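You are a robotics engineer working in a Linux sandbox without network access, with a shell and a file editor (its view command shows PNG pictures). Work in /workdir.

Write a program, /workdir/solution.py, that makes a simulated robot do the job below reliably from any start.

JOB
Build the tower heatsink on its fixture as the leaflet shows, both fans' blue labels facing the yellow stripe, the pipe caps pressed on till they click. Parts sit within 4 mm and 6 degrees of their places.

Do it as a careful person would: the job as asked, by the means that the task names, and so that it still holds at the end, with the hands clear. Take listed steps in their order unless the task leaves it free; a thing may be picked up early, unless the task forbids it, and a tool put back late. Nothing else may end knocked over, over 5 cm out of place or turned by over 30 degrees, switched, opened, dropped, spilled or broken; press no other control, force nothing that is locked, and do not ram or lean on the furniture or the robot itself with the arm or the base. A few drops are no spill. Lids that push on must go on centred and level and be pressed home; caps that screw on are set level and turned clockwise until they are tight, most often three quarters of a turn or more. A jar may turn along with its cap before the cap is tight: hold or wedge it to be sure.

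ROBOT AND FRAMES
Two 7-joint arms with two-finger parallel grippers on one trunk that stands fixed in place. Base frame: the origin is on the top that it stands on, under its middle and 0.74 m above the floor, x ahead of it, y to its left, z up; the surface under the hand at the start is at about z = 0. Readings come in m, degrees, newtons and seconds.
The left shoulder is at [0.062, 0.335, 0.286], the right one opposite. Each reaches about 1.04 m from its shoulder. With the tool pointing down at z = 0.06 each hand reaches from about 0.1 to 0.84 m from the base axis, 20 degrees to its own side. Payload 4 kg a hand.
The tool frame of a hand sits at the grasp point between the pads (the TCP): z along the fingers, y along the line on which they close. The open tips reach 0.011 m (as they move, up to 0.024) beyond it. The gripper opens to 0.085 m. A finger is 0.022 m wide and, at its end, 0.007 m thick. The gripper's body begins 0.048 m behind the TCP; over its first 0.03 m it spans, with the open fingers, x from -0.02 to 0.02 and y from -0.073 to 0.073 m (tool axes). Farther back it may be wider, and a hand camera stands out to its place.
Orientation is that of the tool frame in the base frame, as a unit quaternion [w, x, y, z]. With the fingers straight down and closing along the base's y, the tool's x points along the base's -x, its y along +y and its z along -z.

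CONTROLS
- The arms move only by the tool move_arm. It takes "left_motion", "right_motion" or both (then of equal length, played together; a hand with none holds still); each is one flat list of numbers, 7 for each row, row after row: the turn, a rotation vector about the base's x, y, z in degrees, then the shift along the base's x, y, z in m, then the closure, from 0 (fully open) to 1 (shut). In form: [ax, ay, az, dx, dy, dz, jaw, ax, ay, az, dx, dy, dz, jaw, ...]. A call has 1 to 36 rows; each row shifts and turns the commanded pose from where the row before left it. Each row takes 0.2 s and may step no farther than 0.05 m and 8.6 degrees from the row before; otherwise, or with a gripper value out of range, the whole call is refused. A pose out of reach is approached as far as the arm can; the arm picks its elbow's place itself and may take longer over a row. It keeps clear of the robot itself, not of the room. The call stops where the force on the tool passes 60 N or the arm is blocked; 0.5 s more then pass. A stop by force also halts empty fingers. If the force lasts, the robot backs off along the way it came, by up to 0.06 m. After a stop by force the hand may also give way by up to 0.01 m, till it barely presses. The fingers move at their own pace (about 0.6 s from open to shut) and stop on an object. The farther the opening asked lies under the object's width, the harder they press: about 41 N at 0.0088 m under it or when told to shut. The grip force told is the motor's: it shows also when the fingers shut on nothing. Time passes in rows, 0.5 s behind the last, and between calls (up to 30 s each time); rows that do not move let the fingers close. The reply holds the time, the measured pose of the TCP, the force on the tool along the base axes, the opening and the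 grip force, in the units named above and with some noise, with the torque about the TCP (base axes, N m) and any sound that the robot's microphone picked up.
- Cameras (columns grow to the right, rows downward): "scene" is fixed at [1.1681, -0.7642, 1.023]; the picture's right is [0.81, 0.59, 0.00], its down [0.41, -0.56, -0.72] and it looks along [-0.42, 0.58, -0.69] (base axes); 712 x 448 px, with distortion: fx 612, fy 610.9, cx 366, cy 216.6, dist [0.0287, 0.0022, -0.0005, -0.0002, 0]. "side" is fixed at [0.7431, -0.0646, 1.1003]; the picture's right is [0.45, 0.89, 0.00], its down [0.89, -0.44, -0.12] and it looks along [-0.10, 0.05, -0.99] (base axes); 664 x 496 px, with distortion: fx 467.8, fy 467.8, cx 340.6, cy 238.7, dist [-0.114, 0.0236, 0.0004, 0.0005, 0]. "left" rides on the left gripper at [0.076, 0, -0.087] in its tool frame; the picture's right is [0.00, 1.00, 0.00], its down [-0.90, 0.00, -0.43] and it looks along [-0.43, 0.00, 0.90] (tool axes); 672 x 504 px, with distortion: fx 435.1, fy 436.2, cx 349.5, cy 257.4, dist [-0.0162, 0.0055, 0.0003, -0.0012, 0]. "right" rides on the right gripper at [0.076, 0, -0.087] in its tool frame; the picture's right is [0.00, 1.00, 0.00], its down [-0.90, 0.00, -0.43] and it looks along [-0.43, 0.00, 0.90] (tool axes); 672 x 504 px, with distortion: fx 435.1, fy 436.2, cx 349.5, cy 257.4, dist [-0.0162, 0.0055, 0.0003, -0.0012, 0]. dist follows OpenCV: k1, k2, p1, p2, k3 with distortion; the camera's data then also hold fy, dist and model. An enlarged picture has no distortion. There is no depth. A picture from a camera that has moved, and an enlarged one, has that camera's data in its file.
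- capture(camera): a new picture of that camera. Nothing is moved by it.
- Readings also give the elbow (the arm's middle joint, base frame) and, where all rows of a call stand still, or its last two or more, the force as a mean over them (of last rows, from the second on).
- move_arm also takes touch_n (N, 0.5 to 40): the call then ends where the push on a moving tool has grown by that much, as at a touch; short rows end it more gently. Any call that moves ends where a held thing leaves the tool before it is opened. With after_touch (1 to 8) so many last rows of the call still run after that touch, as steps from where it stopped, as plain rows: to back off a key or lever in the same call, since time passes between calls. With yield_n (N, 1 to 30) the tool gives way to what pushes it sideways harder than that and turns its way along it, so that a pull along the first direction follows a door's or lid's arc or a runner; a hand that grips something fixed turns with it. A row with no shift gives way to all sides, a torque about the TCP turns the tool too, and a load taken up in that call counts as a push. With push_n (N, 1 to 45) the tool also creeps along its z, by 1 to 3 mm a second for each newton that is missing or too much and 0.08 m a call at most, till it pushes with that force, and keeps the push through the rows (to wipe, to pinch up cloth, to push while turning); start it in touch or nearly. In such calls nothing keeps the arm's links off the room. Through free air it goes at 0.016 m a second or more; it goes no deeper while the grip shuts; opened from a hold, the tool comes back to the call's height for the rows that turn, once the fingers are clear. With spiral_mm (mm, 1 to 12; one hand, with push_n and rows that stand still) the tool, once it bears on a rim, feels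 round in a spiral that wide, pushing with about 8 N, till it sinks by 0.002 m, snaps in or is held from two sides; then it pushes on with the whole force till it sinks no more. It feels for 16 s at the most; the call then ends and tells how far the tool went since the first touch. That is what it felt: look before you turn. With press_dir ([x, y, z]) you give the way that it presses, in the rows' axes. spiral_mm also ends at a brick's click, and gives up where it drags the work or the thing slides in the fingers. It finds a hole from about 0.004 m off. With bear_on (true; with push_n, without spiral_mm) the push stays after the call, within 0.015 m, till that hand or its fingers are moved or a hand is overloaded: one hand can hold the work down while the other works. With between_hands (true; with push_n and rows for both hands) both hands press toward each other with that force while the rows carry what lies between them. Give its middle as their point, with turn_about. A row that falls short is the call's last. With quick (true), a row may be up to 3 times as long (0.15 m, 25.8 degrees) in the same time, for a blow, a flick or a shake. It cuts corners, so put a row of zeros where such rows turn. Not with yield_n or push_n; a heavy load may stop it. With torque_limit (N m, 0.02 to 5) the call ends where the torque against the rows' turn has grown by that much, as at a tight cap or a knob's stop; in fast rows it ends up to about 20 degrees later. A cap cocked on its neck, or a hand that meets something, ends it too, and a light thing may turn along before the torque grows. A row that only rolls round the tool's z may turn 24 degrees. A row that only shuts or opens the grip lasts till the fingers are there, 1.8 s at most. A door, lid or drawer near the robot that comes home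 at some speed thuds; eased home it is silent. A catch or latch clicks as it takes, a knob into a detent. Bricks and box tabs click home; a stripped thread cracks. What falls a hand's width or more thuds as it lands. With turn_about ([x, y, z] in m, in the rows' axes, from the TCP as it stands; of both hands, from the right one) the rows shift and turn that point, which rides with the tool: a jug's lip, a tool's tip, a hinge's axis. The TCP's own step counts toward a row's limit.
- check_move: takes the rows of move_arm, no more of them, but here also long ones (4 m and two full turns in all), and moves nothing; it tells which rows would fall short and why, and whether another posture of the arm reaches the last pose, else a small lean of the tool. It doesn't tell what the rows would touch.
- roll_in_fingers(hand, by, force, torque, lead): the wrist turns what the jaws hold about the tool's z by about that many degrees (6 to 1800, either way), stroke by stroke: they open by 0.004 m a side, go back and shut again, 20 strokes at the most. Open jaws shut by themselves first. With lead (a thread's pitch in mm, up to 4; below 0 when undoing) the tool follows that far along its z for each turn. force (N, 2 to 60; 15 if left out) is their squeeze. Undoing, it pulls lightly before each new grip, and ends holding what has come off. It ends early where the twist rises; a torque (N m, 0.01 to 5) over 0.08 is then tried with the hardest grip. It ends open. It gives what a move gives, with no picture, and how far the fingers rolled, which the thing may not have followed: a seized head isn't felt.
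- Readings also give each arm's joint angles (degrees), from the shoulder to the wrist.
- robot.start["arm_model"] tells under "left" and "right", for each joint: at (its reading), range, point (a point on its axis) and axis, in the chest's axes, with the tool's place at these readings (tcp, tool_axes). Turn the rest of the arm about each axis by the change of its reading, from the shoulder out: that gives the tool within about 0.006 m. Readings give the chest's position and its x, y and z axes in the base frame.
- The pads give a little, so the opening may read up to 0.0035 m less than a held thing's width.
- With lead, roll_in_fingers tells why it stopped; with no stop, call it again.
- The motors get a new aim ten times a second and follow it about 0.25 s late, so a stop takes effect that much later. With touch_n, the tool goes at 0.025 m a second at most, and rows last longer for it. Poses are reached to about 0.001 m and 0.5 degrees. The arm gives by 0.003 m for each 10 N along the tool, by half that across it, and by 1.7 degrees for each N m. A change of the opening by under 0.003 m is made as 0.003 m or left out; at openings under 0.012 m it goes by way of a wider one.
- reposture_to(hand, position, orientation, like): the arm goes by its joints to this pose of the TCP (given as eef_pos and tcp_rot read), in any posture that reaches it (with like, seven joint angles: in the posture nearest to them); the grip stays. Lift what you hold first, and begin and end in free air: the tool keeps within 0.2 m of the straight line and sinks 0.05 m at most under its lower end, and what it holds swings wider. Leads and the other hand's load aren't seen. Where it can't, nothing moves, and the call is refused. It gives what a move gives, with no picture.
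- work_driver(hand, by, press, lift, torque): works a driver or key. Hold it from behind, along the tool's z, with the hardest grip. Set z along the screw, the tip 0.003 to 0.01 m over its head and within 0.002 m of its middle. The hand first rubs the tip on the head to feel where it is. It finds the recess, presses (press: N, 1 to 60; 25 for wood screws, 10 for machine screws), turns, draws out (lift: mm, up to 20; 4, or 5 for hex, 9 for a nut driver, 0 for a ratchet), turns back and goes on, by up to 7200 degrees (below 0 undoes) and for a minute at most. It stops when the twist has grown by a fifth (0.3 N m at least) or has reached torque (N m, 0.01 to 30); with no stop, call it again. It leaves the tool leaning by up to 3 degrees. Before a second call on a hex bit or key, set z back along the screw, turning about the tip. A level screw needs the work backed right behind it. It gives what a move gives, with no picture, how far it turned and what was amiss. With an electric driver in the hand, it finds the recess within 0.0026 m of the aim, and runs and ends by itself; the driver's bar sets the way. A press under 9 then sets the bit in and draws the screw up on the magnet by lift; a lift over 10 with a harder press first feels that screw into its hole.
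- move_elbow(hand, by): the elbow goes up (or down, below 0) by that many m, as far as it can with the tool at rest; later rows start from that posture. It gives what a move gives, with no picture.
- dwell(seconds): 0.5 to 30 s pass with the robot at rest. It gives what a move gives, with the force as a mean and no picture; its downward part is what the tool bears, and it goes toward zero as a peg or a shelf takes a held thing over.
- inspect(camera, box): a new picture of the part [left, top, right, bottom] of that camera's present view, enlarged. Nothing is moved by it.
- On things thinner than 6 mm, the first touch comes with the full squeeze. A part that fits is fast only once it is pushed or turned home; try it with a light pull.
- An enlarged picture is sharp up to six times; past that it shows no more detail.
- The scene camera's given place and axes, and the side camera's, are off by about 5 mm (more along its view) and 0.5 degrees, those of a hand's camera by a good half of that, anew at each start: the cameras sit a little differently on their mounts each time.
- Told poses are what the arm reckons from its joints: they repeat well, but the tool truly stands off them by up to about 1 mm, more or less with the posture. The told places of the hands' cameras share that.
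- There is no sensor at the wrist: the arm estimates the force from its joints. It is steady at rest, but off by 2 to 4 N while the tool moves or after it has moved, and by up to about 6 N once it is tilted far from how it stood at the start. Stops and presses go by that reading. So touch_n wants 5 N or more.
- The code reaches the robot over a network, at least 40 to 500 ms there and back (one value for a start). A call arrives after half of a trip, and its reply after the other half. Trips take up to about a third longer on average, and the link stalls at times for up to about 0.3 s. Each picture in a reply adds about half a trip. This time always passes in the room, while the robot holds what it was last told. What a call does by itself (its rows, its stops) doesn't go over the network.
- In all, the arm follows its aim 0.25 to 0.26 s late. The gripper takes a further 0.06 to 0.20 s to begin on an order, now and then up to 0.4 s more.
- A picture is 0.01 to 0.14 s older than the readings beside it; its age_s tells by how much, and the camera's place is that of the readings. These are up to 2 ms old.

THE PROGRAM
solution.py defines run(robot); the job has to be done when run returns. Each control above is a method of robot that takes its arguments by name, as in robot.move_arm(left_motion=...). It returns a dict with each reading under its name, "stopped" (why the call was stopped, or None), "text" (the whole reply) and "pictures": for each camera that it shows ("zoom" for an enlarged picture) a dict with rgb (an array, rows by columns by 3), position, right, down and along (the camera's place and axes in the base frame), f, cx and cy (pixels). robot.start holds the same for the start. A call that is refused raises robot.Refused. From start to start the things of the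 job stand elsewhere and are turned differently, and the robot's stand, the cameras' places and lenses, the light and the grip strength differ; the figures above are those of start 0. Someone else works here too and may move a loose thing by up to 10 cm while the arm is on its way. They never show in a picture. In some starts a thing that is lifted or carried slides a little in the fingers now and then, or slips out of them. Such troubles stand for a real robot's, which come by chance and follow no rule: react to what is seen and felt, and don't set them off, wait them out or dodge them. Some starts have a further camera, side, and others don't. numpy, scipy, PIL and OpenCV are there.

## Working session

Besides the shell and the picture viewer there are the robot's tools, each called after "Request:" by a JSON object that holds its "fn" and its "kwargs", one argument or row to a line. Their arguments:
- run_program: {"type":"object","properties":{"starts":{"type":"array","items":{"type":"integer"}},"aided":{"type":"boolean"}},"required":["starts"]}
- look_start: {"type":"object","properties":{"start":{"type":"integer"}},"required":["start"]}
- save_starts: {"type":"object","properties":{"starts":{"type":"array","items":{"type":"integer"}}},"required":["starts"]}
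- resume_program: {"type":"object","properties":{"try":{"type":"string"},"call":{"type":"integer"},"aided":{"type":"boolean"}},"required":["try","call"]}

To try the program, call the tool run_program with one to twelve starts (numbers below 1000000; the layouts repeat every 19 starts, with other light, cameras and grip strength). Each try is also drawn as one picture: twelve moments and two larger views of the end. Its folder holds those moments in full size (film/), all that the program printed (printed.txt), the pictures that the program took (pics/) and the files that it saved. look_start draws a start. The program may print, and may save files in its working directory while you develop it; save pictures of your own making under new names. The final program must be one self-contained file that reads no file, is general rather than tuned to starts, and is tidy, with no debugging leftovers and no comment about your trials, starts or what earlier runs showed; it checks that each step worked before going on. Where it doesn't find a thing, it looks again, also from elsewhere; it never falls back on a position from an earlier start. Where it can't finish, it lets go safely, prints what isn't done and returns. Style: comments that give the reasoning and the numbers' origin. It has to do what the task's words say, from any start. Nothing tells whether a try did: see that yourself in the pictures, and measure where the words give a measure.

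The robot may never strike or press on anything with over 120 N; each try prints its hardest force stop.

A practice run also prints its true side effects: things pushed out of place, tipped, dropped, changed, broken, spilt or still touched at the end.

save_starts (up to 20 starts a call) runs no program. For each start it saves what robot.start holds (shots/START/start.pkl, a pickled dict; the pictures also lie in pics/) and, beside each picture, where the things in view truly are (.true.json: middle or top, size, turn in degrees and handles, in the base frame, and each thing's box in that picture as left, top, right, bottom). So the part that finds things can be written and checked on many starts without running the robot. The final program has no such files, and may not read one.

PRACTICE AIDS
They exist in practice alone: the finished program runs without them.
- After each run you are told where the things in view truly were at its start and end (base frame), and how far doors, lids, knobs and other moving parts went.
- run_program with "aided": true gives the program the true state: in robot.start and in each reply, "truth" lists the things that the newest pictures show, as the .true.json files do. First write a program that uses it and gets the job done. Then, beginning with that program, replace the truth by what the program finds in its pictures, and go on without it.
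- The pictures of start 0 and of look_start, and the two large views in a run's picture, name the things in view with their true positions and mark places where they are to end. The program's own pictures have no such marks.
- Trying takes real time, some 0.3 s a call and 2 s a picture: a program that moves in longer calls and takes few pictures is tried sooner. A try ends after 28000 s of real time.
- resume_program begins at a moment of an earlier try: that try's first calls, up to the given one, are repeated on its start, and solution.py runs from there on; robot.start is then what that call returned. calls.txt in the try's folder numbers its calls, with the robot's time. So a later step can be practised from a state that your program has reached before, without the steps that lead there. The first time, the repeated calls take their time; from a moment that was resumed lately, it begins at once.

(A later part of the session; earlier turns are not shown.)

View /tmp/m.png

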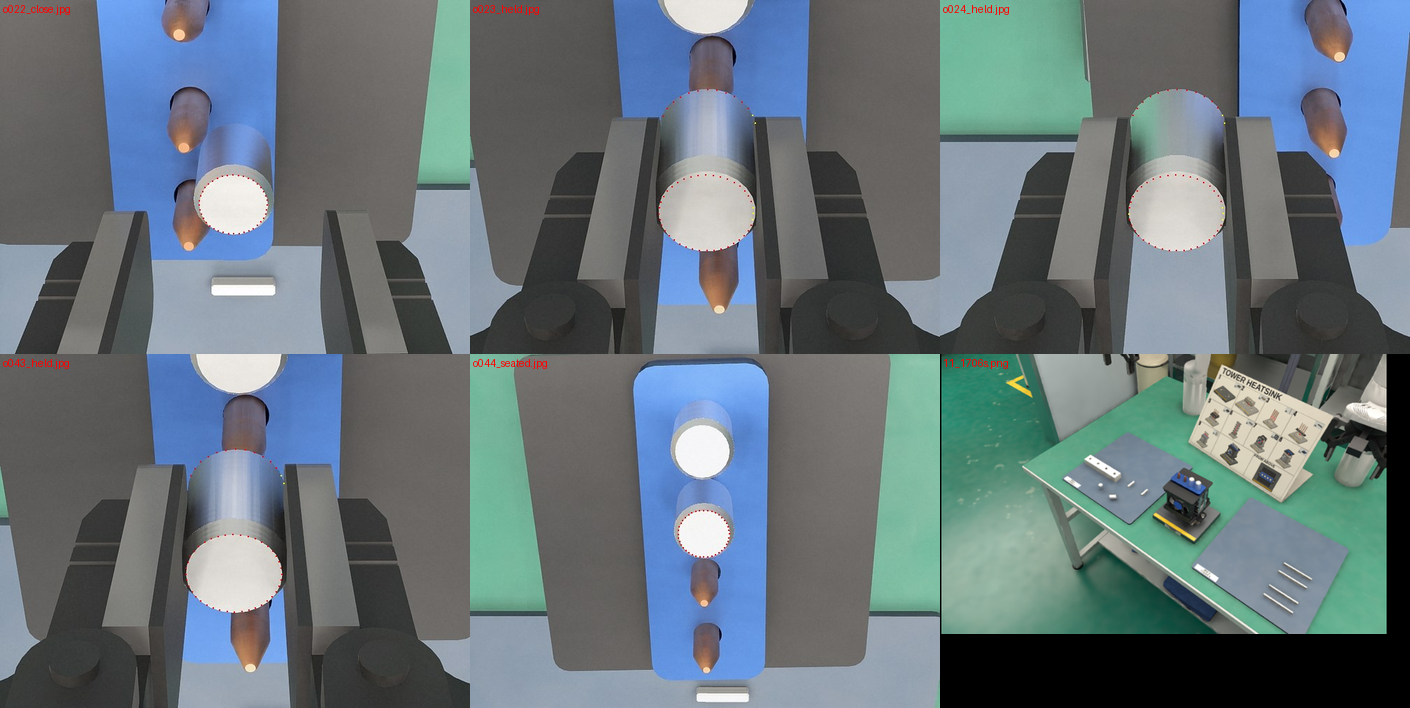

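```bash
cd /workdir && wc -l dev/p*.py && cat dev/p6_job.py
```

```text
  123 dev/p1_geometry.py
  339 dev/p2_vision.py
   63 dev/p3_fixture.py
  331 dev/p4_parts.py
  196 dev/p5_hand.py
  524 dev/p6_job.py
 1576 total


# ------------------------------------------------------------------ the job

# The leaflet's order, with each part's place (mm) beside and above the seat of its sort.  Pipes and
# caps go in from the far end, so that the right hand always has room on its own side.
STEPS = ([(BASE, 0, 0, 0)] + [(PIPE, 0, y, 0) for y in HOLES] + [(BRACKET, 0, 0, 0), (CRADLE, 0, 0, 0)]
         + [(FIN, 0, 0, 14 * n) for n in range(5)] + [(FAN, -35, 0, 0), (FAN, 35, 0, 0), (COVER, 0, 0, 0)]
         + [(CAP, 0, y, 0) for y in HOLES])

# Heights above the fixture at which the last parts can come to rest on the tower after a fall.
RIDGE = 0.009                       # the cover's blue ridge above its plate
ON_TOWER = {COVER: [FAN.seat], CAP: [COVER.seat - RIDGE / 2]}

FROM_ABOVE = attitude(180, 25)      # the camera looks straight down

# Boxes (low corner, high corner; the tower's frame) that the hand has to keep out of.
BENCH = ([-1, -1, -1], [1, 1, 0])
LEAFLET = [([-1, -0.3, 0], [-0.22 - 0.75 * z, 0.3, z]) for z in np.arange(0.02, 0.25, 0.02)]       # it leans back


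class Job:
    def __init__(self, robot):
        self.left, self.right = Hand(robot, "left"), Hand(robot, "right")
        self.active = None
        self.tower = {}                         # the tower's foot on the fixture, as each arm reckons it
        self.known = defaultdict(list)          # for each kind, where loose ones were last seen
        self.done = 0                           # how many of the steps are built

    def use(self, hand):
        if self.active not in (None, hand):
            self.active.park()
        self.active = hand

    # -------------------------------------------------------------- getting ready

    def prepare(self):
        for hand in (self.left, self.right):
            hand.set_opening(OPEN)
            hand.park()
        self.use(self.left)
        fixture = self.find_fixture(self.left)
        for hand in (self.left, self.right):
            self.use(hand)
            fixture = self.tower[hand] = self.calibrate(hand, fixture)

    def find_fixture(self, hand):
        for x, y in ((0.52, 0), (0.52, 0.2), (0.52, -0.15), (0.65, 0), (0.45, 0.08)):
            fixture = find_fixture(hand.look_from(np.array([x, y, 0]), FROM_ABOVE, 0.45))
            if fixture is not None:
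                return fixture
        raise Trouble("the fixture was not found")

    def calibrate(self, hand, fixture):
        """The camera is up to 5 mm off its told place, more than any hole forgives.  Turning the
        hand over the fixture shows that error, and shifting it shows the camera's roll.
        Good pictures agree to about 0.1 mm; if they do not, all are taken again from a little aside."""
        results = []
        for aside in (0, 0.02, -0.02):
            sightings = []
            for spin, lean, shift in ((180, 0, 0), (90, 0, 0), (0, 0, 0.06), (0, 0, -0.06), (0, 36, 0), (0, 0, 0)):
                rotation = attitude(hand.inward + spin * hand.side, lean)
                view = hand.look_from(fixture[:3, 3], rotation, 0.3, 0.055, X * (shift + aside))
                pixels = find_sockets(view, fixture)
                if pixels is not None:
                    sightings.append((view, pixels))
            if len(sightings) >= 5:
                results.append(calibrate(sightings, fixture))
                log("cal", hand.name, len(sightings), six(results[-1][0]), six(results[-1][1]), round(results[-1][2], 3))  # dev
                if results[-1][2] < 0.3:
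                    break
        if results:
            hand.mount, fixture, misfit = min(results, key=lambda result: result[2])
            if misfit < 1:
                return fixture
        raise Trouble(f"the {hand.name} camera could not be calibrated on the fixture")

    # -------------------------------------------------------------- keeping clear

    def room(self, points, *more):
        """How far each point is from what has been built, and from further boxes."""
        boxes = [([0, 0, -1], [0, 0, -1]), *more]
        for kind, *place in STEPS[:self.done]:
            top = np.array(place) * MM + Z * kind.seat
            boxes.append((top - [*kind.half, kind.height], top + [*kind.half, -RIDGE * (kind is COVER)]))
        low, high = np.moveaxis(np.array(boxes), 1, 0)[:, :, None]
        points = apply(inverse(self.tower[self.active]), points)
        return np.linalg.norm(points - np.clip(points, low, high), axis=-1).min(0)

    def in_sight(self, eye, kind, part):
        """Whether over a third of a part's length is seen clear of the tower.  The tower's own parts
        are not to be taken, but a pipe that has fallen across the base is."""
        points = apply(part, np.outer(np.linspace(-1, 1, 7), Y) * kind.half[1])
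        return sum(self.room(np.linspace(point, eye, 100)).min() > 0.006 for point in points) >= 3

    def overlap(self, tool, opening):
        """By how many mm in all the hand would cut into the tower, the bench and the leaflet."""
        balls = hand_balls(opening)
        return np.ceil(np.maximum(balls[:, 3] - self.room(apply(tool, balls[:, :3]), BENCH, *LEAFLET), 0).sum() / MM)

    # -------------------------------------------------------------- finding

    def candidates(self, kind, home, other, lost):
        """Places to try: those seen before, then what searches from ever other places turn up, beginning
        where a part was `lost`.  Gives the kind (standing or fallen), the pose, and whether it was seen clearly."""
        while self.known[kind]:
            yield kind, self.known[kind].pop(0), True
        searches = [(home, 0, 0.29), (home, 0.06, 0.14), (home, 0, 0), (home, -0.12, 0.18), (home, -0.04, 0.42),
                    (other, 0.06, 0.2), (other, -0.08, 0.3)]
        searches = [(hand, self.tower[hand][:3, 3] + [ahead, aside * hand.side, 0]) for hand, ahead, aside in searches]
        studied = defaultdict(list)
        for hand, point in [(self.active, lost)] * (lost is not None) + searches:
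            self.use(hand)
            view = hand.look_from(point * [1, 1, 0], FROM_ABOVE, 0.45)
            near = point if point is lost else None
            standing = self.sightings(kind, view, RAILS if kind is BRACKET else MAT, near)
            self.known[kind] = [T for support, T in standing if support > 0.62]
            while self.known[kind]:
                yield kind, self.known[kind].pop(0), True
            doubtful = [(kind, T) for support, T in standing if support <= 0.62][:5]
            for state in kind.fallen + [kind] * (kind is BRACKET):
                doubtful += [(state, T) for _, T in self.sightings(state, view, MAT, near)[:5]]
            for above in [0] + ON_TOWER.get(kind, []):
                for state in kind.fallen + [kind]:
                    doubtful += [(state, T) for _, T in self.sightings(state, view, FIXTURE_TOP + above, near)[:2]]
            doubtful = [(state, T) for state, T in doubtful
                        if all(np.linalg.norm(T[:3, 3] - before[:3, 3]) > 0.005 for before in studied[state])]
            self.use(hand)
            hand.reach(view.tool)
            for state, T in self.sift(hand, doubtful)[:4]:
                studied[state].append(T)
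                yield state, T, False

    def sightings(self, kind, view, ground, near):
        """What a picture shows of this kind at that height, the clearest first.  If a part was lost
        `near` a point, only what lies round there counts, for it may be in the way of the next one."""
        def away(part, point):
            return 0 if point is None else np.linalg.norm(part[:2, 3] - point[:2])

        def allowed(part):
            on_fixture = away(part, self.tower[self.active][:3, 3]) < 0.11
            return ((on_fixture or ground < FIXTURE_TOP) and away(part, near) < 0.18
                    and self.in_sight(view.eye, kind, part))

        return sorted(find(kind, view, ground, allowed), key=lambda sighting: away(sighting[1], near) - sighting[0])

    def sift(self, hand, sightings):
        """Those sightings that an enlarged picture from the same place bears out, best first."""
        kept = []
        for kind, seen in sightings:
            view = hand.look(seen[:3, 3], kind.half[1] + 0.035)
            fit = fit_askew(kind, [view], seen)
            log("sift", kind.name, kind.half / MM, six(seen), six(fit.pose), quality(fit), view, kind, fit)  # dev
            if fit.support > 0.75 * kind.sure[0]:
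                kept.append((fit.support - kind.sure[0] + 0.3 * fit.weakest, kind, seen))
        return [sighting[1:] for sighting in sorted(kept, key=lambda sighting: -sighting[0])]

    def spot(self, kind, hand, part):
        """Looks closely where a part is thought to be, at that height.  Gives the fit and the picture."""
        view = hand.look(part[:3, 3] - Z * min(kind.height, 0.06) / 2, kind.half[1] + 0.028)
        fit = fit_near(kind, view, part, 8)
        if kind.half[0] > 0.015 and fit.support < 0.85:         # a corner may rest on a neighbour
            tilted = Fit([view], kind.outline, fit.pose, [3, 3, 3, 5, 5, 3], reaches=(3.0, 2.0, 1.0, 0.5))
            fit = tilted if tilted.support > fit.support + 0.1 else fit
        log("close", kind.name, six(fit.pose), quality(fit), view, kind, fit)  # dev
        return fit, view

    def study(self, kind, hand, seen):
        """Measures a part from up to three sides, whatever its height and slant.  Gives its pose,
        or None if there is none, and the pictures."""
        views = []
        for spin in (0, 90, 180, 135, 45, -45):
            rotation = attitude(hand.inward + spin * hand.side, 3)
            tool = facing(seen[:3, 3], rotation, 0.32)
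            if len(views) < 3 and self.in_sight((tool @ CAMERA)[:3, 3], kind, seen) and not self.overlap(tool, OPEN):
                views.append(hand.look_from(seen[:3, 3], rotation, 0.32, kind.half[1] + 0.035))
        if len(views) < 2:
            return None, views
        fit = fit_askew(kind, views, seen)
        log("askew", kind.name, kind is not kind.standing, six(seen), len(views), six(fit.pose), quality(fit), views[0], kind, fit)  # dev
        sunk = self.tower[hand][2, 3] - FIXTURE_TOP + kind.height - fit.pose[2, 3]       # into the bench
        shade = np.mean([kind.looks_right(view, fit.pose) for view in views])       # metal glares from some sides
        if kind.matches(fit) and sunk < 0.005 and shade >= 0.5 and self.in_sight(views[0].eye, kind, fit.pose):
            return shifted(fit.pose, Z * max(0.0, sunk)), views
        return None, views

    def read_fan(self, hand, fan):
        """How a fan stands, and its pose with x pointing out of its label (None if no label shows)."""
        hidden = None
        for named in sorted((fan, fan @ HALF_TURN), key=lambda T: abs(yaw_of(T))):
            middle = apply(named, [0.0125, 0, -0.04])
            if self.room([middle])[0] < 0.01:       # this face is against the fins, so the other one has to tell
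                hidden = named
                continue
            view = hand.look_from(middle, named[:3, :3] @ attitude(180, -15), 0.28, 0.06)
            if shows_label(view, named):
                log("label", six(named), has_rolled(view, named))  # dev
                return ROLLED_FAN if has_rolled(view, named) else FAN, named
        return FAN, hidden

    # -------------------------------------------------------------- taking

    def holds(self, kind, hand, part):
        """Ways to take a part for which there is room, best first: its pose (named as the way
        needs it), a grip, and the tool's pose in the part's frame."""
        if kind.round:
            names = [flat_pose(part[:3, 3], spin * hand.side) for spin in (0, 90, 45, -45)]
            ways = [(named, grip, hand.inward) for grip in kind.grips for named in names]
        elif kind in (FAN, ROLLED_FAN):         # its label fixes its name, but the camera may be on either side
            ways = [(part, kind.grips[0], yaw) for yaw in ((0, 180) if abs(yaw_of(part)) > 110 else (180, 0))]
        elif kind is LYING_FAN:     # the camera's side will be up; shifting it turns that side inward
            ways = [(part, grip, yaw) for grip in kind.grips for yaw in ((270,) if grip.lean else (270, 0, 180, 90))]
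        elif kind in (LYING_PIPE, LYING_CAP):       # only the right arm can bring it upright to the tower
            either = sorted((270, 90), key=lambda yaw: abs(wrap(yaw_of(part) + yaw - hand.inward)))
            proper = [270] if hand is self.right else []
            ways = [(part, grip, yaw) for grip in kind.grips for yaw in (either if grip.then else proper)]
        else:                       # both ends are alike, and the one toward the hand's own side is easier to reach
            names = sorted((part, part @ HALF_TURN), key=lambda named: abs(yaw_of(named)))
            ways = [(named, grip, hand.inward) for named in names for grip in kind.grips]
        ways = [(named, grip, grip.tool(yaw)) for named, grip, yaw in ways]
        return [(named, grip, tool) for named, grip, tool in ways if not self.overlap(named @ tool, grip.opening)]

    def take_as_seen(self, kind, hand, seen):
        """The short way, for a part that stands level on its mat; tells whether the hand now holds it."""
        ways = self.holds(kind, hand, seen)
        if not ways or np.linalg.norm(seen[:2, 3] - self.tower[hand][:2, 3]) < 0.15:
            return False
        part, grip, tool = ways[0]
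        aside = X * 0.035 * kind.round      # else pipes hide each other, and a wrong height does not show
        if not hand.reach(shifted(part @ tool, Z * (grip.depth + 0.09) + aside)):
            return False
        fit, view = self.spot(kind, hand, part)
        part = fit.pose
        if not (kind.matches(fit) and kind.looks_right(view, part)):
            return False
        if kind is FAN:
            if apply(inverse(part), view.eye)[0] < 0.03 or not shows_label(view, part) or has_rolled(view, part):
                kind, part = self.read_fan(hand, part)
        return part is not None and self.grasp(kind, hand, part, 1.5 * MM)

    def take_after_study(self, kind, hand, seen):
        """The long way, for a part that has been dropped or moved."""
        hand.withdraw(0.12, rest=0)         # before the fingers open
        part, views = self.study(kind, hand, seen)
        if kind is FAN and part is not None:
            kind, part = self.read_fan(hand, part)
        if kind is LYING_FAN and part is not None:
            part = top_side(views, part)
            log("top side", six(part))  # dev
        if part is None or not self.grasp(kind, hand, part, 4 * MM):
            return False
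        if kind is LYING_PIPE and way_out(views, part).any():
            log("way out", way_out(views, part) / MM)  # dev
< truncated lines 262-275 >
..., part)
            again, there = fit.pose, kind.matches(fit, 0.7)         # the fingers hide some of it
            if not there or np.linalg.norm(again[:3, 3] - part[:3, 3]) > agree:
                return False
            hand.settle(shifted(again @ tool, back))
            if hand.feel(again @ tool, 3 * MM, 9) and hand.offset(again @ tool)[0] > grip.short:
                log("touched at pick", six(hand.pose), six(again @ tool))  # dev
                hand.go(shifted(hand.pose, back), step=5 * MM)
                continue
            self.close_on(kind, hand, again, grip, tool)
            return True
        return False

    def close_on(self, kind, hand, part, grip, tool):
        held = inverse(hand.pose) @ part
        held[1, 3] = inverse(tool)[1, 3]        # the pads centre it
        hand.set_opening(0)
        if abs(hand.width - grip.width) > 4 * MM:
            hand.set_opening(grip.opening)
            raise Setback(f"the fingers did not close on the {kind.name}")
        if not grip.then:
            kind, held, part = kind.standing, held @ kind.upright, part @ kind.upright
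        hand.load = Load(kind, grip, held, part)

    def lay_ready(self, hand):
        """Sets the held part down where there is room for its proper grip: on the bench between the
        fixture and the leaflet, but the thin bracket jutting out over the fixture's corner."""
        load, kind, (lean, spin) = hand.load, hand.load.kind, hand.load.grip.then
        rest = pose(rotation=turn(X * -lean * hand.side) @ attitude(hand.inward + spin * hand.side)) @ load.held
        corners = np.array([[x, y, z] for x in (-1, 1) for y in (-1, 1) for z in (-1, 0)]) * [*kind.half, kind.height]
        corners = apply(rest, corners)
        if lean:
            load.hang = np.linalg.norm(corners, axis=1).max()
        rest = shifted(rest, -np.array([*corners.mean(0)[:2], corners[:, 2].min()]))
        spots = [[-0.146, aside * hand.side, -FIXTURE_TOP] for aside in (0, 0.04, 0.08)]
        if kind is BRACKET:
            spots = [[-0.055, 0.062 * hand.side, 0]]
        places = [self.tower[hand] @ shifted(rest, spot) for spot in spots]
        self.set_down(hand, min(places, key=lambda place: self.overlap(place @ inverse(load.held), load.grip.opening)))

    def pick(self, kind, lost):
        """Takes a loose part with the hand on whose side it is; gives that hand."""
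        home, other = (self.left, self.right) if kind in (FIN, FAN) else (self.right, self.left)
        for state, seen, sure in self.candidates(kind, home, other, lost):
            across = (seen[1, 3] - self.tower[home][1, 3]) * other.side
            far = np.linalg.norm(seen[:2, 3] - home.shoulder) > 0.62 and seen[1, 3] * other.side > 0
            hand = other if across > 0.1 or far else home
            self.use(hand)
            if (sure and self.take_as_seen(state, hand, seen)) or self.take_after_study(state, hand, seen):
                hand.go(shifted(hand.aim, Z * 0.03), step=6 * MM, rest=0)       # out of the rack, clear of neighbours
                if hand.load.grip.then:
                    self.lay_ready(hand)
                    raise Setback(f"the {kind.name} had to be set down for a better grip")
                return hand
        raise Trouble(f"no loose {kind.name} was found that could be taken")

    def measure_load(self, hand, felt=False):
        """Measures how the part, which is about upright, sits in the fingers; tells whether that worked.
        It can slide along the pads and turn between them.  With a round part one picture cannot tell a
        slide down from one sideways: it is taken to be down, unless its height has been `felt`."""
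        load, kind = hand.load, hand.load.kind
        expected = hand.pose @ load.held
        view = hand.look(expected[:3, 3] - Z * min(kind.height, 0.04) / 2, 1 if kind is PIPE else kind.half[1] + 0.018)
        pads = pose(apply(view.tool, Z * 0.012), attitude(to_angles(view.tool[:3, :3], 0)[2]))
        if kind.round:
            slack = [3, 1, 0, 0.7, 2, 0] if felt else [0.3, 1, 3, 0.7, 2, 0]
            spans = dict(ry=(6, 0.2) if kind is PIPE else (15, 3), **{"x" if felt else "z": (10, 0.4)})
            reaches, blur = (1.5, 0.8, 0.5), 0.4 * MM
        else:
            slack, spans = [2, 1, 2, 2 if kind is CRADLE else 0.5, 2, 0.7], dict(x=(9, 1), z=(12, 1), ry=(12, 1))
            reaches, blur = (2.0, 1.0, 0.5), 0.7 * MM
        fit = Fit([view], kind.held_outline, view.tool @ load.held, slack, pads, reaches)
        if fit.support < 0.9 or fit.weakest < 0.7:
            guess = ranked([view], kind.held_outline, variations(fit.pose, pads, **spans), blur)[0]
            wide = Fit([view], kind.held_outline, guess, slack, pads, reaches[1:])
            fit = wide if wide.support > fit.support + 0.03 else fit
        log("held", kind.name, six(inverse(pads) @ fit.pose @ inverse(view.tool @ load.held) @ pads), quality(fit), view, kind, fit)  # dev
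        if kind.matches(fit):
            load.held = inverse(view.tool) @ fit.pose
        return kind.matches(fit)

    # -------------------------------------------------------------- putting in

    def seat(self, kind, hand, place):
        return self.tower[hand] @ pose(place + Z * kind.seat)

    def put(self, hand, place):
        """Lowers the held part to its seat by touch and lets go."""
        load, kind = hand.load, hand.load.kind
        seat, ahead = self.seat(kind, hand, place), self.tower[hand][:3, 0]
        # How high above its seat a part first meets something: the locators, the base's top, the
        # top of the fins, and for all else the pipes' tips.
        entry = {BASE: 0.008, PIPE: 0.020, FAN: 0.080}.get(kind, PIPE.seat - place[2] - kind.seat + kind.height)
        outward = ahead * np.sign(place[0]) * 2.5 * MM          # keeps a fan clear of the fins
        hover = shifted(seat, Z * (entry + 0.008) + outward)
        plain = ahead * -0.042 * (kind is PIPE)                 # a pipe's end shows badly over its bore
        tolerance = {PIPE: 0.007, CAP: 0.007, FIN: 0.005, COVER: 0.005}.get(kind, 0.0035)

        def above_seat():
            return (hand.pose @ load.held)[2, 3] - seat[2, 3]

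        hand.travel(shifted(hover, plain) @ inverse(load.held))
        hand.clicks, felt = 0, False
        for sway in (0, 0, 2.5, -2.5):          # the pipes lean in their bores, and a knock can tilt them further
            if not self.measure_load(hand, felt):
                hand.go(shifted(hand.aim, Z * 0.02 - ahead * 0.03), rest=2)       # before another background
                if not self.measure_load(hand, felt):
                    raise Setback(f"the {kind.name} could not be made out in the fingers")
            aside = ahead * sway * MM * (kind not in (BASE, PIPE, FAN))
            hand.settle(shifted(hover, aside) @ inverse(load.held))
            if kind is FAN:
                touched = hand.lower(above_seat() - 0.016, 4 * MM)
                if not touched:
                    hand.settle(shifted(seat, Z * 0.016 + outward * 0.1) @ inverse(load.held))
                    touched = hand.lower(0.008, 1.2 * MM)
            else:
                touched = hand.feel(shifted(hand.aim, -Z * min(0.02, above_seat() - 0.002) - aside), 1.2 * MM)
            log("entry", touched, round(above_seat() / MM, 1), hand.reading("force"))  # dev
            if not touched and above_seat() > 0.005:
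                touched = hand.lower(above_seat() - 0.003, 3 * MM)
            if not touched:
                touched = hand.lower(above_seat() + 0.006, 0.6 * MM, 6)
            log("seat", touched, round(above_seat() / MM, 1), hand.reading("force"), six(inverse(seat) @ hand.pose @ load.held))  # dev
            if kind is PIPE and abs(above_seat() - entry) < 0.012:      # it stands on the base's top
                load.held = load.held @ pose(Z * (entry - above_seat()))
                if felt:
                    hand.move(push_n=8, spiral_mm=4, press_dir=[0, 0, -1], rest=3)
                    log("spiral", round(above_seat() / MM, 1))  # dev
                felt = True
            if kind is FIN and 0.002 < above_seat() < 0.005:            # on the walls of the fans' pockets, 3 mm high
                centred = hand.pose[:3, 3]
                hand.move(push_n=8, spiral_mm=2, press_dir=[0, 0, -1], rest=3)
                hand.nudge((centred - hand.pose[:3, 3]) * [0.7, 0.7, 0], rest=2)      # it drags the stack by its play
                log("spiral", round(above_seat() / MM, 1))  # dev
            if above_seat() < tolerance:
                return hand.let_go()
            hand.rise(max(0.02, entry + 0.008 - above_seat()), step=4 * MM)
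            hand.go(shifted(hand.aim, plain), rest=2)
        raise Setback(f"the {kind.name} would not go down to its seat")

    def press(self, hand, seat):
        """Presses a cap with the shut fingertips, harder step by step, until it clicks.  It takes up
        to 45 N, and the arm gives 0.3 mm for each newton."""
        above = pose(seat[:3, 3] + Z * (tip_reach(0) + 0.01), attitude(hand.inward))
        hand.rise(0.03)
        for _ in range(3):
            hand.go(shifted(above, Z * 0.015), opening=0, rest=4)
            hand.settle(above)
            hand.lower(0.016, 1 * MM)
            log("on cap", round((hand.pose[2, 3] - tip_reach(0) - seat[2, 3]) / MM, 1), hand.clicks)  # dev
            start, rest = hand.pose[:3, 3], hand.reading("force")
            for _ in range(12):
                push = hand.reading("force")[2] - rest[2]
                if push > (15 if hand.clicks else 50):
                    break
                drift = (hand.pose[:3, 3] - start) * [1, 1, 0]
                hand.nudge(-Z * min(0.003, (54 - push) * 0.3 * MM) - drift, step=1.5 * MM, rest=2)
                log("press", round((hand.pose[2, 3] - tip_reach(0) - seat[2, 3]) / MM, 1), hand.reading("force"), drift / MM, hand.clicks)  # dev
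            hand.nudge(Z * 0.025, step=3 * MM)
            if hand.clicks:
                return
        raise Trouble("a pipe cap did not click")

    def is_seated(self, kind, hand, place):
        """Looks whether a part sits in its place, from a second side if the first leaves doubt."""
        seat = self.seat(kind, hand, place)
        point, radius = seat[:3, 3], max(kind.half[1], 0.03) + 0.015
        # The base lies in full sight, bores and all, and it has to be flat between its locators.
        outline, play = (kind.outline, 0.002) if kind is BASE else (kind.rim_outline, 0.004)
        # The rim of the part beneath can explain three of four sides, so more is asked where the rim shows well.
        least = {PIPE: 0.68, CAP: 0.68, BRACKET: 0.55, FAN: 0.55}.get(kind, 0.8)
        hand.withdraw(0.245, 0.05)
        hand.move(shifted(hand.aim, X * 0.03 * (kind in (PIPE, BRACKET))), opening=OPEN, rest=3)
        for side in (None, 180, hand.inward):
            view = hand.look(point, radius) if side is None else hand.look_from(point, attitude(side, 10), 0.28, radius)
            if kind.round:
                fit = fit_near(kind, view, seat, 4, outline)
            else:
                guess = ranked([view], outline, variations(seat, seat, x=(3, 0.75), y=(3, 0.75)))[0]
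                fit = Fit([view], outline, guess, [2, 2, 1.5, 1, 1, 2])
            off = inverse(seat) @ fit.pose
            log("seated", kind.name, six(off), quality(fit), view, kind, fit)  # dev
            if (fit.support > least and np.linalg.norm(off[:3, 3]) < play
                    and np.linalg.norm(turn_vector(off[:3, :3])) < 6 and kind.looks_right(view, fit.pose)):
                if kind is BASE:        # its locators leave it some play, and all else goes by the base
                    shift = inverse(seat) @ Fit([view], outline, seat, [2, 2, 0, 0, 0, 2]).pose
                    self.tower = {h: T @ shift for h, T in self.tower.items()}
                return True
        return False

    # -------------------------------------------------------------- letting go and going on

    def set_down(self, hand, place):
        """Stands the held part on the bench, by touch."""
        hand.travel(shifted(place, Z * 0.035) @ inverse(hand.load.held), wary=True)
        hand.lower(0.05, 2 * MM, 6)
        hand.let_go()
        hand.nudge(-0.04 * hand.pose[:3, 2], step=5 * MM)

    def clear_away(self, hand):
        """After a trouble: a held part goes back where it came from, and the empty hand goes up."""
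        if hand.load:
            try:
                hand.rise(max(0.0, CROSSING + hand.load.hang - hand.pose[2, 3]), step=8 * MM)
                self.set_down(hand, hand.load.origin)
            except Setback as setback:
                print("While putting a part back,", setback)
                if hand.load:
                    hand.lower(0.3, 4 * MM)
                    hand.let_go()
        hand.withdraw(0.25, 0.02, step=0.015)
        hand.set_opening(OPEN)

    def build(self, kind, place):
        """One step of the leaflet, begun again after a setback."""
        lost = None
        for _ in range(8):
            try:
                hand = self.pick(kind, lost)
                self.put(hand, place)
            except Setback as setback:
                print("Setback:", setback)
                log("TROUBLE", setback, six(self.active.pose))  # dev
                hand = self.active
                lost = (hand.load.origin if hand.load else hand.pose)[:3, 3]
                over_tower = np.linalg.norm(lost[:2] - self.tower[hand][:2, 3]) < 0.12 and not hand.load
                self.clear_away(hand)
                # It may have slid home.  But a fan on the wall of its pocket looks much like one in it, so
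                # a fan is taken again from there either way.
                self.known[kind] = [self.seat(kind, hand, place)] * bool(over_tower and kind is FAN)
                if kind is FAN or not (over_tower and self.is_seated(kind, hand, place)):
                    continue
            if kind is CAP:
                self.press(hand, self.seat(kind, hand, place))
            if not self.is_seated(kind, hand, place):
                raise Trouble(f"the {kind.name} is not seen in its place")
            return
        raise Trouble(f"the {kind.name} could not be put in")


def run(robot):
    job = Job(robot)
    try:
        job.prepare()
        for kind, *place in STEPS:
            log("----", kind.name, place, job.active.reply["time"], job)  # dev
            job.build(kind, np.array(place) * MM)
            job.done += 1
        print("The heatsink is built.")
    except (Trouble, robot.Refused) as trouble:
        log("FAILED", trouble)  # dev
        print(f"Not finished: {trouble}.  Not built in:", ", ".join(step[0].name for step in STEPS[job.done:]))
    if job.active:
        try:
            job.clear_away(job.active)
            job.active.park()
        except (Trouble, robot.Refused) as trouble:
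            print("The hand could not be parked:", trouble)
```

```bash
cd /workdir && sed -n 255,290p dev/p6_job.py; cat dev/p5_hand.py
```

```text
            hand.let_go()
            raise Setback("the heat pipe had to be drawn out from under another part")
        return True

    def grasp(self, kind, hand, seen, agree):
        """Takes a part, unless a last look from just above finds it more than `agree` off or
        something is in the fingers' way at every grip."""
        for part, grip, tool in self.holds(kind, hand, seen):
            back = part[:3, 2] * (grip.depth + 0.015)
            if not hand.reach(shifted(part @ tool, back), grip.opening):
                log("not reached", six(hand.pose), six(part @ tool))  # dev
                continue
            fit, _ = self.spot(kind, hand, part)
            again, there = fit.pose, kind.matches(fit, 0.7)         # the fingers hide some of it
            if not there or np.linalg.norm(again[:3, 3] - part[:3, 3]) > agree:
                return False
            hand.settle(shifted(again @ tool, back))
            if hand.feel(again @ tool, 3 * MM, 9) and hand.offset(again @ tool)[0] > grip.short:
                log("touched at pick", six(hand.pose), six(again @ tool))  # dev
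                hand.go(shifted(hand.pose, back), step=5 * MM)
                continue
            self.close_on(kind, hand, again, grip, tool)
            return True
        return False

    def close_on(self, kind, hand, part, grip, tool):
        held = inverse(hand.pose) @ part
        held[1, 3] = inverse(tool)[1, 3]        # the pads centre it
        hand.set_opening(0)
        if abs(hand.width - grip.width) > 4 * MM:
            hand.set_opening(grip.opening)
            raise Setback(f"the fingers did not close on the {kind.name}")
        if not grip.then:
            kind, held, part = kind.standing, held @ kind.upright, part @ kind.upright
        hand.load = Load(kind, grip, held, part)



# ------------------------------------------------------------------ moving a hand

CROSSING = 0.195        # the tallest things, the tower's pipes, end at 0.174 m; all crosses above this


class Trouble(Exception):
    """Something did not work; the text tells what."""


class Setback(Trouble):
    """A trouble after which the step can be begun again."""


class Load:
    """A part in the fingers.  held: its pose in the tool's frame; origin: where it was taken from;
    hang: how far it can reach below the TCP."""

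    def __init__(self, kind, grip, held, origin):
        self.kind, self.grip, self.held, self.origin = kind, grip, held, origin
        self.hang = max(np.linalg.norm(apply(held, [0, 0, -kind.height])), 0.03)


class Hand:
    def __init__(self, robot, name):
        self.robot, self.name = robot, name
        self.side = 1 if name == "left" else -1
        self.inward = 180 - 90 * self.side          # the yaw with the camera toward the bench's middle
        self.middle = 180 - 25 * self.side          # the wrist's mid-range when reaching to the fixture
        self.shoulder = np.array([0.062, 0.335 * self.side])
        self.mount = np.eye(4)
        self.opening = OPEN
        self.load = None
        self.clicks = 0
        self.reply = robot.start
        self.aim = self.pose                        # where the rows sent so far should have put the tool

    def reading(self, name):
        return np.array(self.reply[f"{self.name}_{name}"], float)

    @property
    def pose(self):
        return pose(self.reading("eef_pos"), Rotation.from_quat(np.roll(self.reading("tcp_rot"), -1)).as_matrix())

    @property
    def width(self):
        return float(self.reading("gripper_width"))

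    def offset(self, target):
        """Distance (m) and angle (degrees) from the measured pose to a target."""
        gap = inverse(self.pose) @ target
        return np.linalg.norm(gap[:3, 3]), np.linalg.norm(turn_vector(gap[:3, :3]))

    def _rows(self, start, end, step):
        first, last = to_angles(start[:3, :3], self.middle), to_angles(end[:3, :3], self.middle)
        shift, swing = end[:3, 3] - start[:3, 3], last - first
        count = max(np.linalg.norm(shift) / (step or 0.028), (np.linalg.norm(swing[:2]) + abs(swing[2])) / 5)
        shares = np.linspace(0, 1, max(1, int(np.ceil(count))) + 1)
        if step is None:        # eased at both ends; the fastest row is 1.5 times the mean one
            shares = shares ** 2 * (3 - 2 * shares)
        turns = [from_angles(first + swing * share) for share in shares]
        return [[*turn_vector(turns[k + 1] @ turns[k].T), *shift * (shares[k + 1] - shares[k])]
                for k in range(len(shares) - 1)]

    def move(self, *targets, opening=None, step=None, rest=1, **options):
        """Goes straight through the targets, in even rows of `step` if that is given.
        Tells whether it got through without a stop."""
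        if opening is not None:
            self.opening = min(opening, OPEN)
        distance, angle = self.offset(self.aim)
        if distance > 2 * MM or angle > 1:
            self.aim = self.pose
        rows = []
        for target in targets:
            rows += self._rows(self.aim, target, step)
            self.aim = target
        rows += [[0] * 6] * rest
        for first in range(0, len(rows), 36):
            motion = [float(v) for row in rows[first:first + 36] for v in (*row, 1 - self.opening / OPEN)]
            self.reply = self.robot.move_arm(**{f"{self.name}_motion": motion}, **options)
            log_move(self, options)  # dev
            sounds = self.reply["text"].partition("heard:")[2].partition("\n")[0]
            self.clicks += "snap" in sounds or "click" in sounds
            if self.reply["stopped"]:
                self.aim = self.pose
                break
        if self.load and (self.width < self.load.grip.width - 4 * MM or "left the tool" in str(self.reply["stopped"])):
            name, self.load = self.load.kind.name, None
            raise Setback(f"the {name} slipped out of the fingers")
        return not self.reply["stopped"]

    def go(self, *targets, **options):
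        """A move through free air, which has to arrive."""
        through = self.move(*targets, **options)
        if through and self.offset(targets[-1])[0] > 0.005:       # as after a press, which leaves the aim too low
            through = self.move(targets[-1], rest=3)
        distance, angle = self.offset(targets[-1])
        if not through or distance > 0.01 or angle > 5:
            raise Setback(f"the {self.name} arm was held up ({self.reply['stopped'] or 'out of reach'})")

    def nudge(self, shift, **options):
        """Adds a shift to whatever was asked last, also under load."""
        self.aim = self.pose
        return self.move(shifted(self.aim, shift), **options)

    def settle(self, target):
        """Goes to the target and makes up what a long move has left over.  The joints stick and slip
        by about 0.6 mm, so nothing finer is asked for, and only part of the gap is sent at a time."""
        self.go(target, rest=2)
        for _ in range(3):
            gap = target[:3, 3] - self.pose[:3, 3]
            if np.abs(gap[:2]).max() < 0.7 * MM and abs(gap[2]) < 1.2 * MM:
                break
            self.aim = shifted(target, -0.6 * gap)
            self.go(target)

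    def travel(self, target, wary=False, **options):
        """Up, across above everything, and down to the target; if wary, feeling its way down."""
        joints = self.reading("joint angles")
        if not self.load and (abs(joints[0]) > 90 or joints[1] < -15 or abs(joints[2]) > 100):
            self.park()         # passing close to the shoulder has wound the arm up toward its stops
        level = CROSSING + (self.load.hang if self.load else 0.03)
        wary = wary and target[2, 3] < level
        here, over = self.pose, shifted(target, Z * max(0, level - target[2, 3]))
        way = [shifted(here, Z * max(0, level - here[2, 3])), over]
        self.go(*way, *[target] * (not wary), rest=2, **options)
        if wary and self.feel(target, 5 * MM, 10, rest=2):
            raise Setback(f"the {self.name} hand met something on its way down")

    def reach(self, target, opening=OPEN):
        """Takes the empty hand to a pose, feeling its way once it is low; tells whether it got there."""
        try:
            distance, angle = self.offset(target)
            if distance > 0.11 or angle > 20 or target[2, 3] > CROSSING:
                self.travel(target, wary=True, opening=opening)
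            else:
                self.feel(target, 5 * MM, 10, rest=2, opening=opening)
            distance, angle = self.offset(target)
            if distance < 0.01 and angle < 5 and not self.reply["stopped"]:
                return True
        except Setback as setback:
            print("Setback:", setback)
        self.withdraw(0, 0.04, step=0.01, rest=3)
        return False

    def feel(self, target, step, force=7, rest=0, **options):
        """Goes to the target in rows of `step` until it feels a touch; tells whether it felt one."""
        return not self.move(target, step=step, rest=rest, touch_n=force, **options)

    def lower(self, depth, step, force=7):
        return self.feel(shifted(self.aim, -Z * depth), step, force)

    def rise(self, height, **options):
        self.go(shifted(self.pose, Z * height), **options)

    def withdraw(self, level, least=0.0, **options):
        """Takes the empty hand up to that level, or as near to it as the arm reaches."""
        self.move(shifted(self.pose, Z * max(least, level - self.pose[2, 3])), **options)

    def set_opening(self, opening):
        self.move(opening=opening, rest=4)

    def let_go(self):
        opening, self.load = self.load.grip.opening, None
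        self.set_opening(opening)

    def park(self):
        """Aside and out of the other arm's way, elbow up and wrist in the middle of its range."""
        self.withdraw(0.35)
        self.reply = self.robot.reposture_to(
            hand=self.name, position=[0.45, 0.34 * self.side, 0.35], like=[0, 20, 0, 95, 0, 65, 0],
            orientation=[float(v) for v in np.roll(Rotation.from_matrix(attitude(180)).as_quat(), 1)])
        self.aim = self.pose

    def look(self, point=None, radius=0.0):
        """A picture of this hand's camera; with a point, enlarged to `radius` round it."""
        picture = None
        if point is not None:
            lens = self.robot.start["pictures"][self.name]
            local = apply(inverse(self.pose @ CAMERA @ self.mount), point)
            size = np.array(lens["rgb"].shape[1::-1])
            half = size / size[1] * radius * lens["f"] / local[2]
            if np.all(2 * half < size):
                centre = np.clip(local[:2] / local[2] * lens["f"] + [lens["cx"], lens["cy"]], half, size - half)
                box = [int(v) for v in (*(centre - half), *(centre + half))]
                picture = self.robot.inspect(camera=self.name, box=box)["pictures"]["zoom"]
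        if picture is None:
            picture = self.robot.capture(camera=self.name)["pictures"][self.name]
        log_picture(self, picture)  # dev
        return View(picture, self.pose[:3, 3], self.mount, self.width)

    def look_from(self, point, rotation, distance, radius=1.0, aside=0.0):
        """A picture from that far in that attitude, or from as near to there as the hand gets."""
        self.reach(facing(point + aside, rotation, distance))
        return self.look(point, radius)
```

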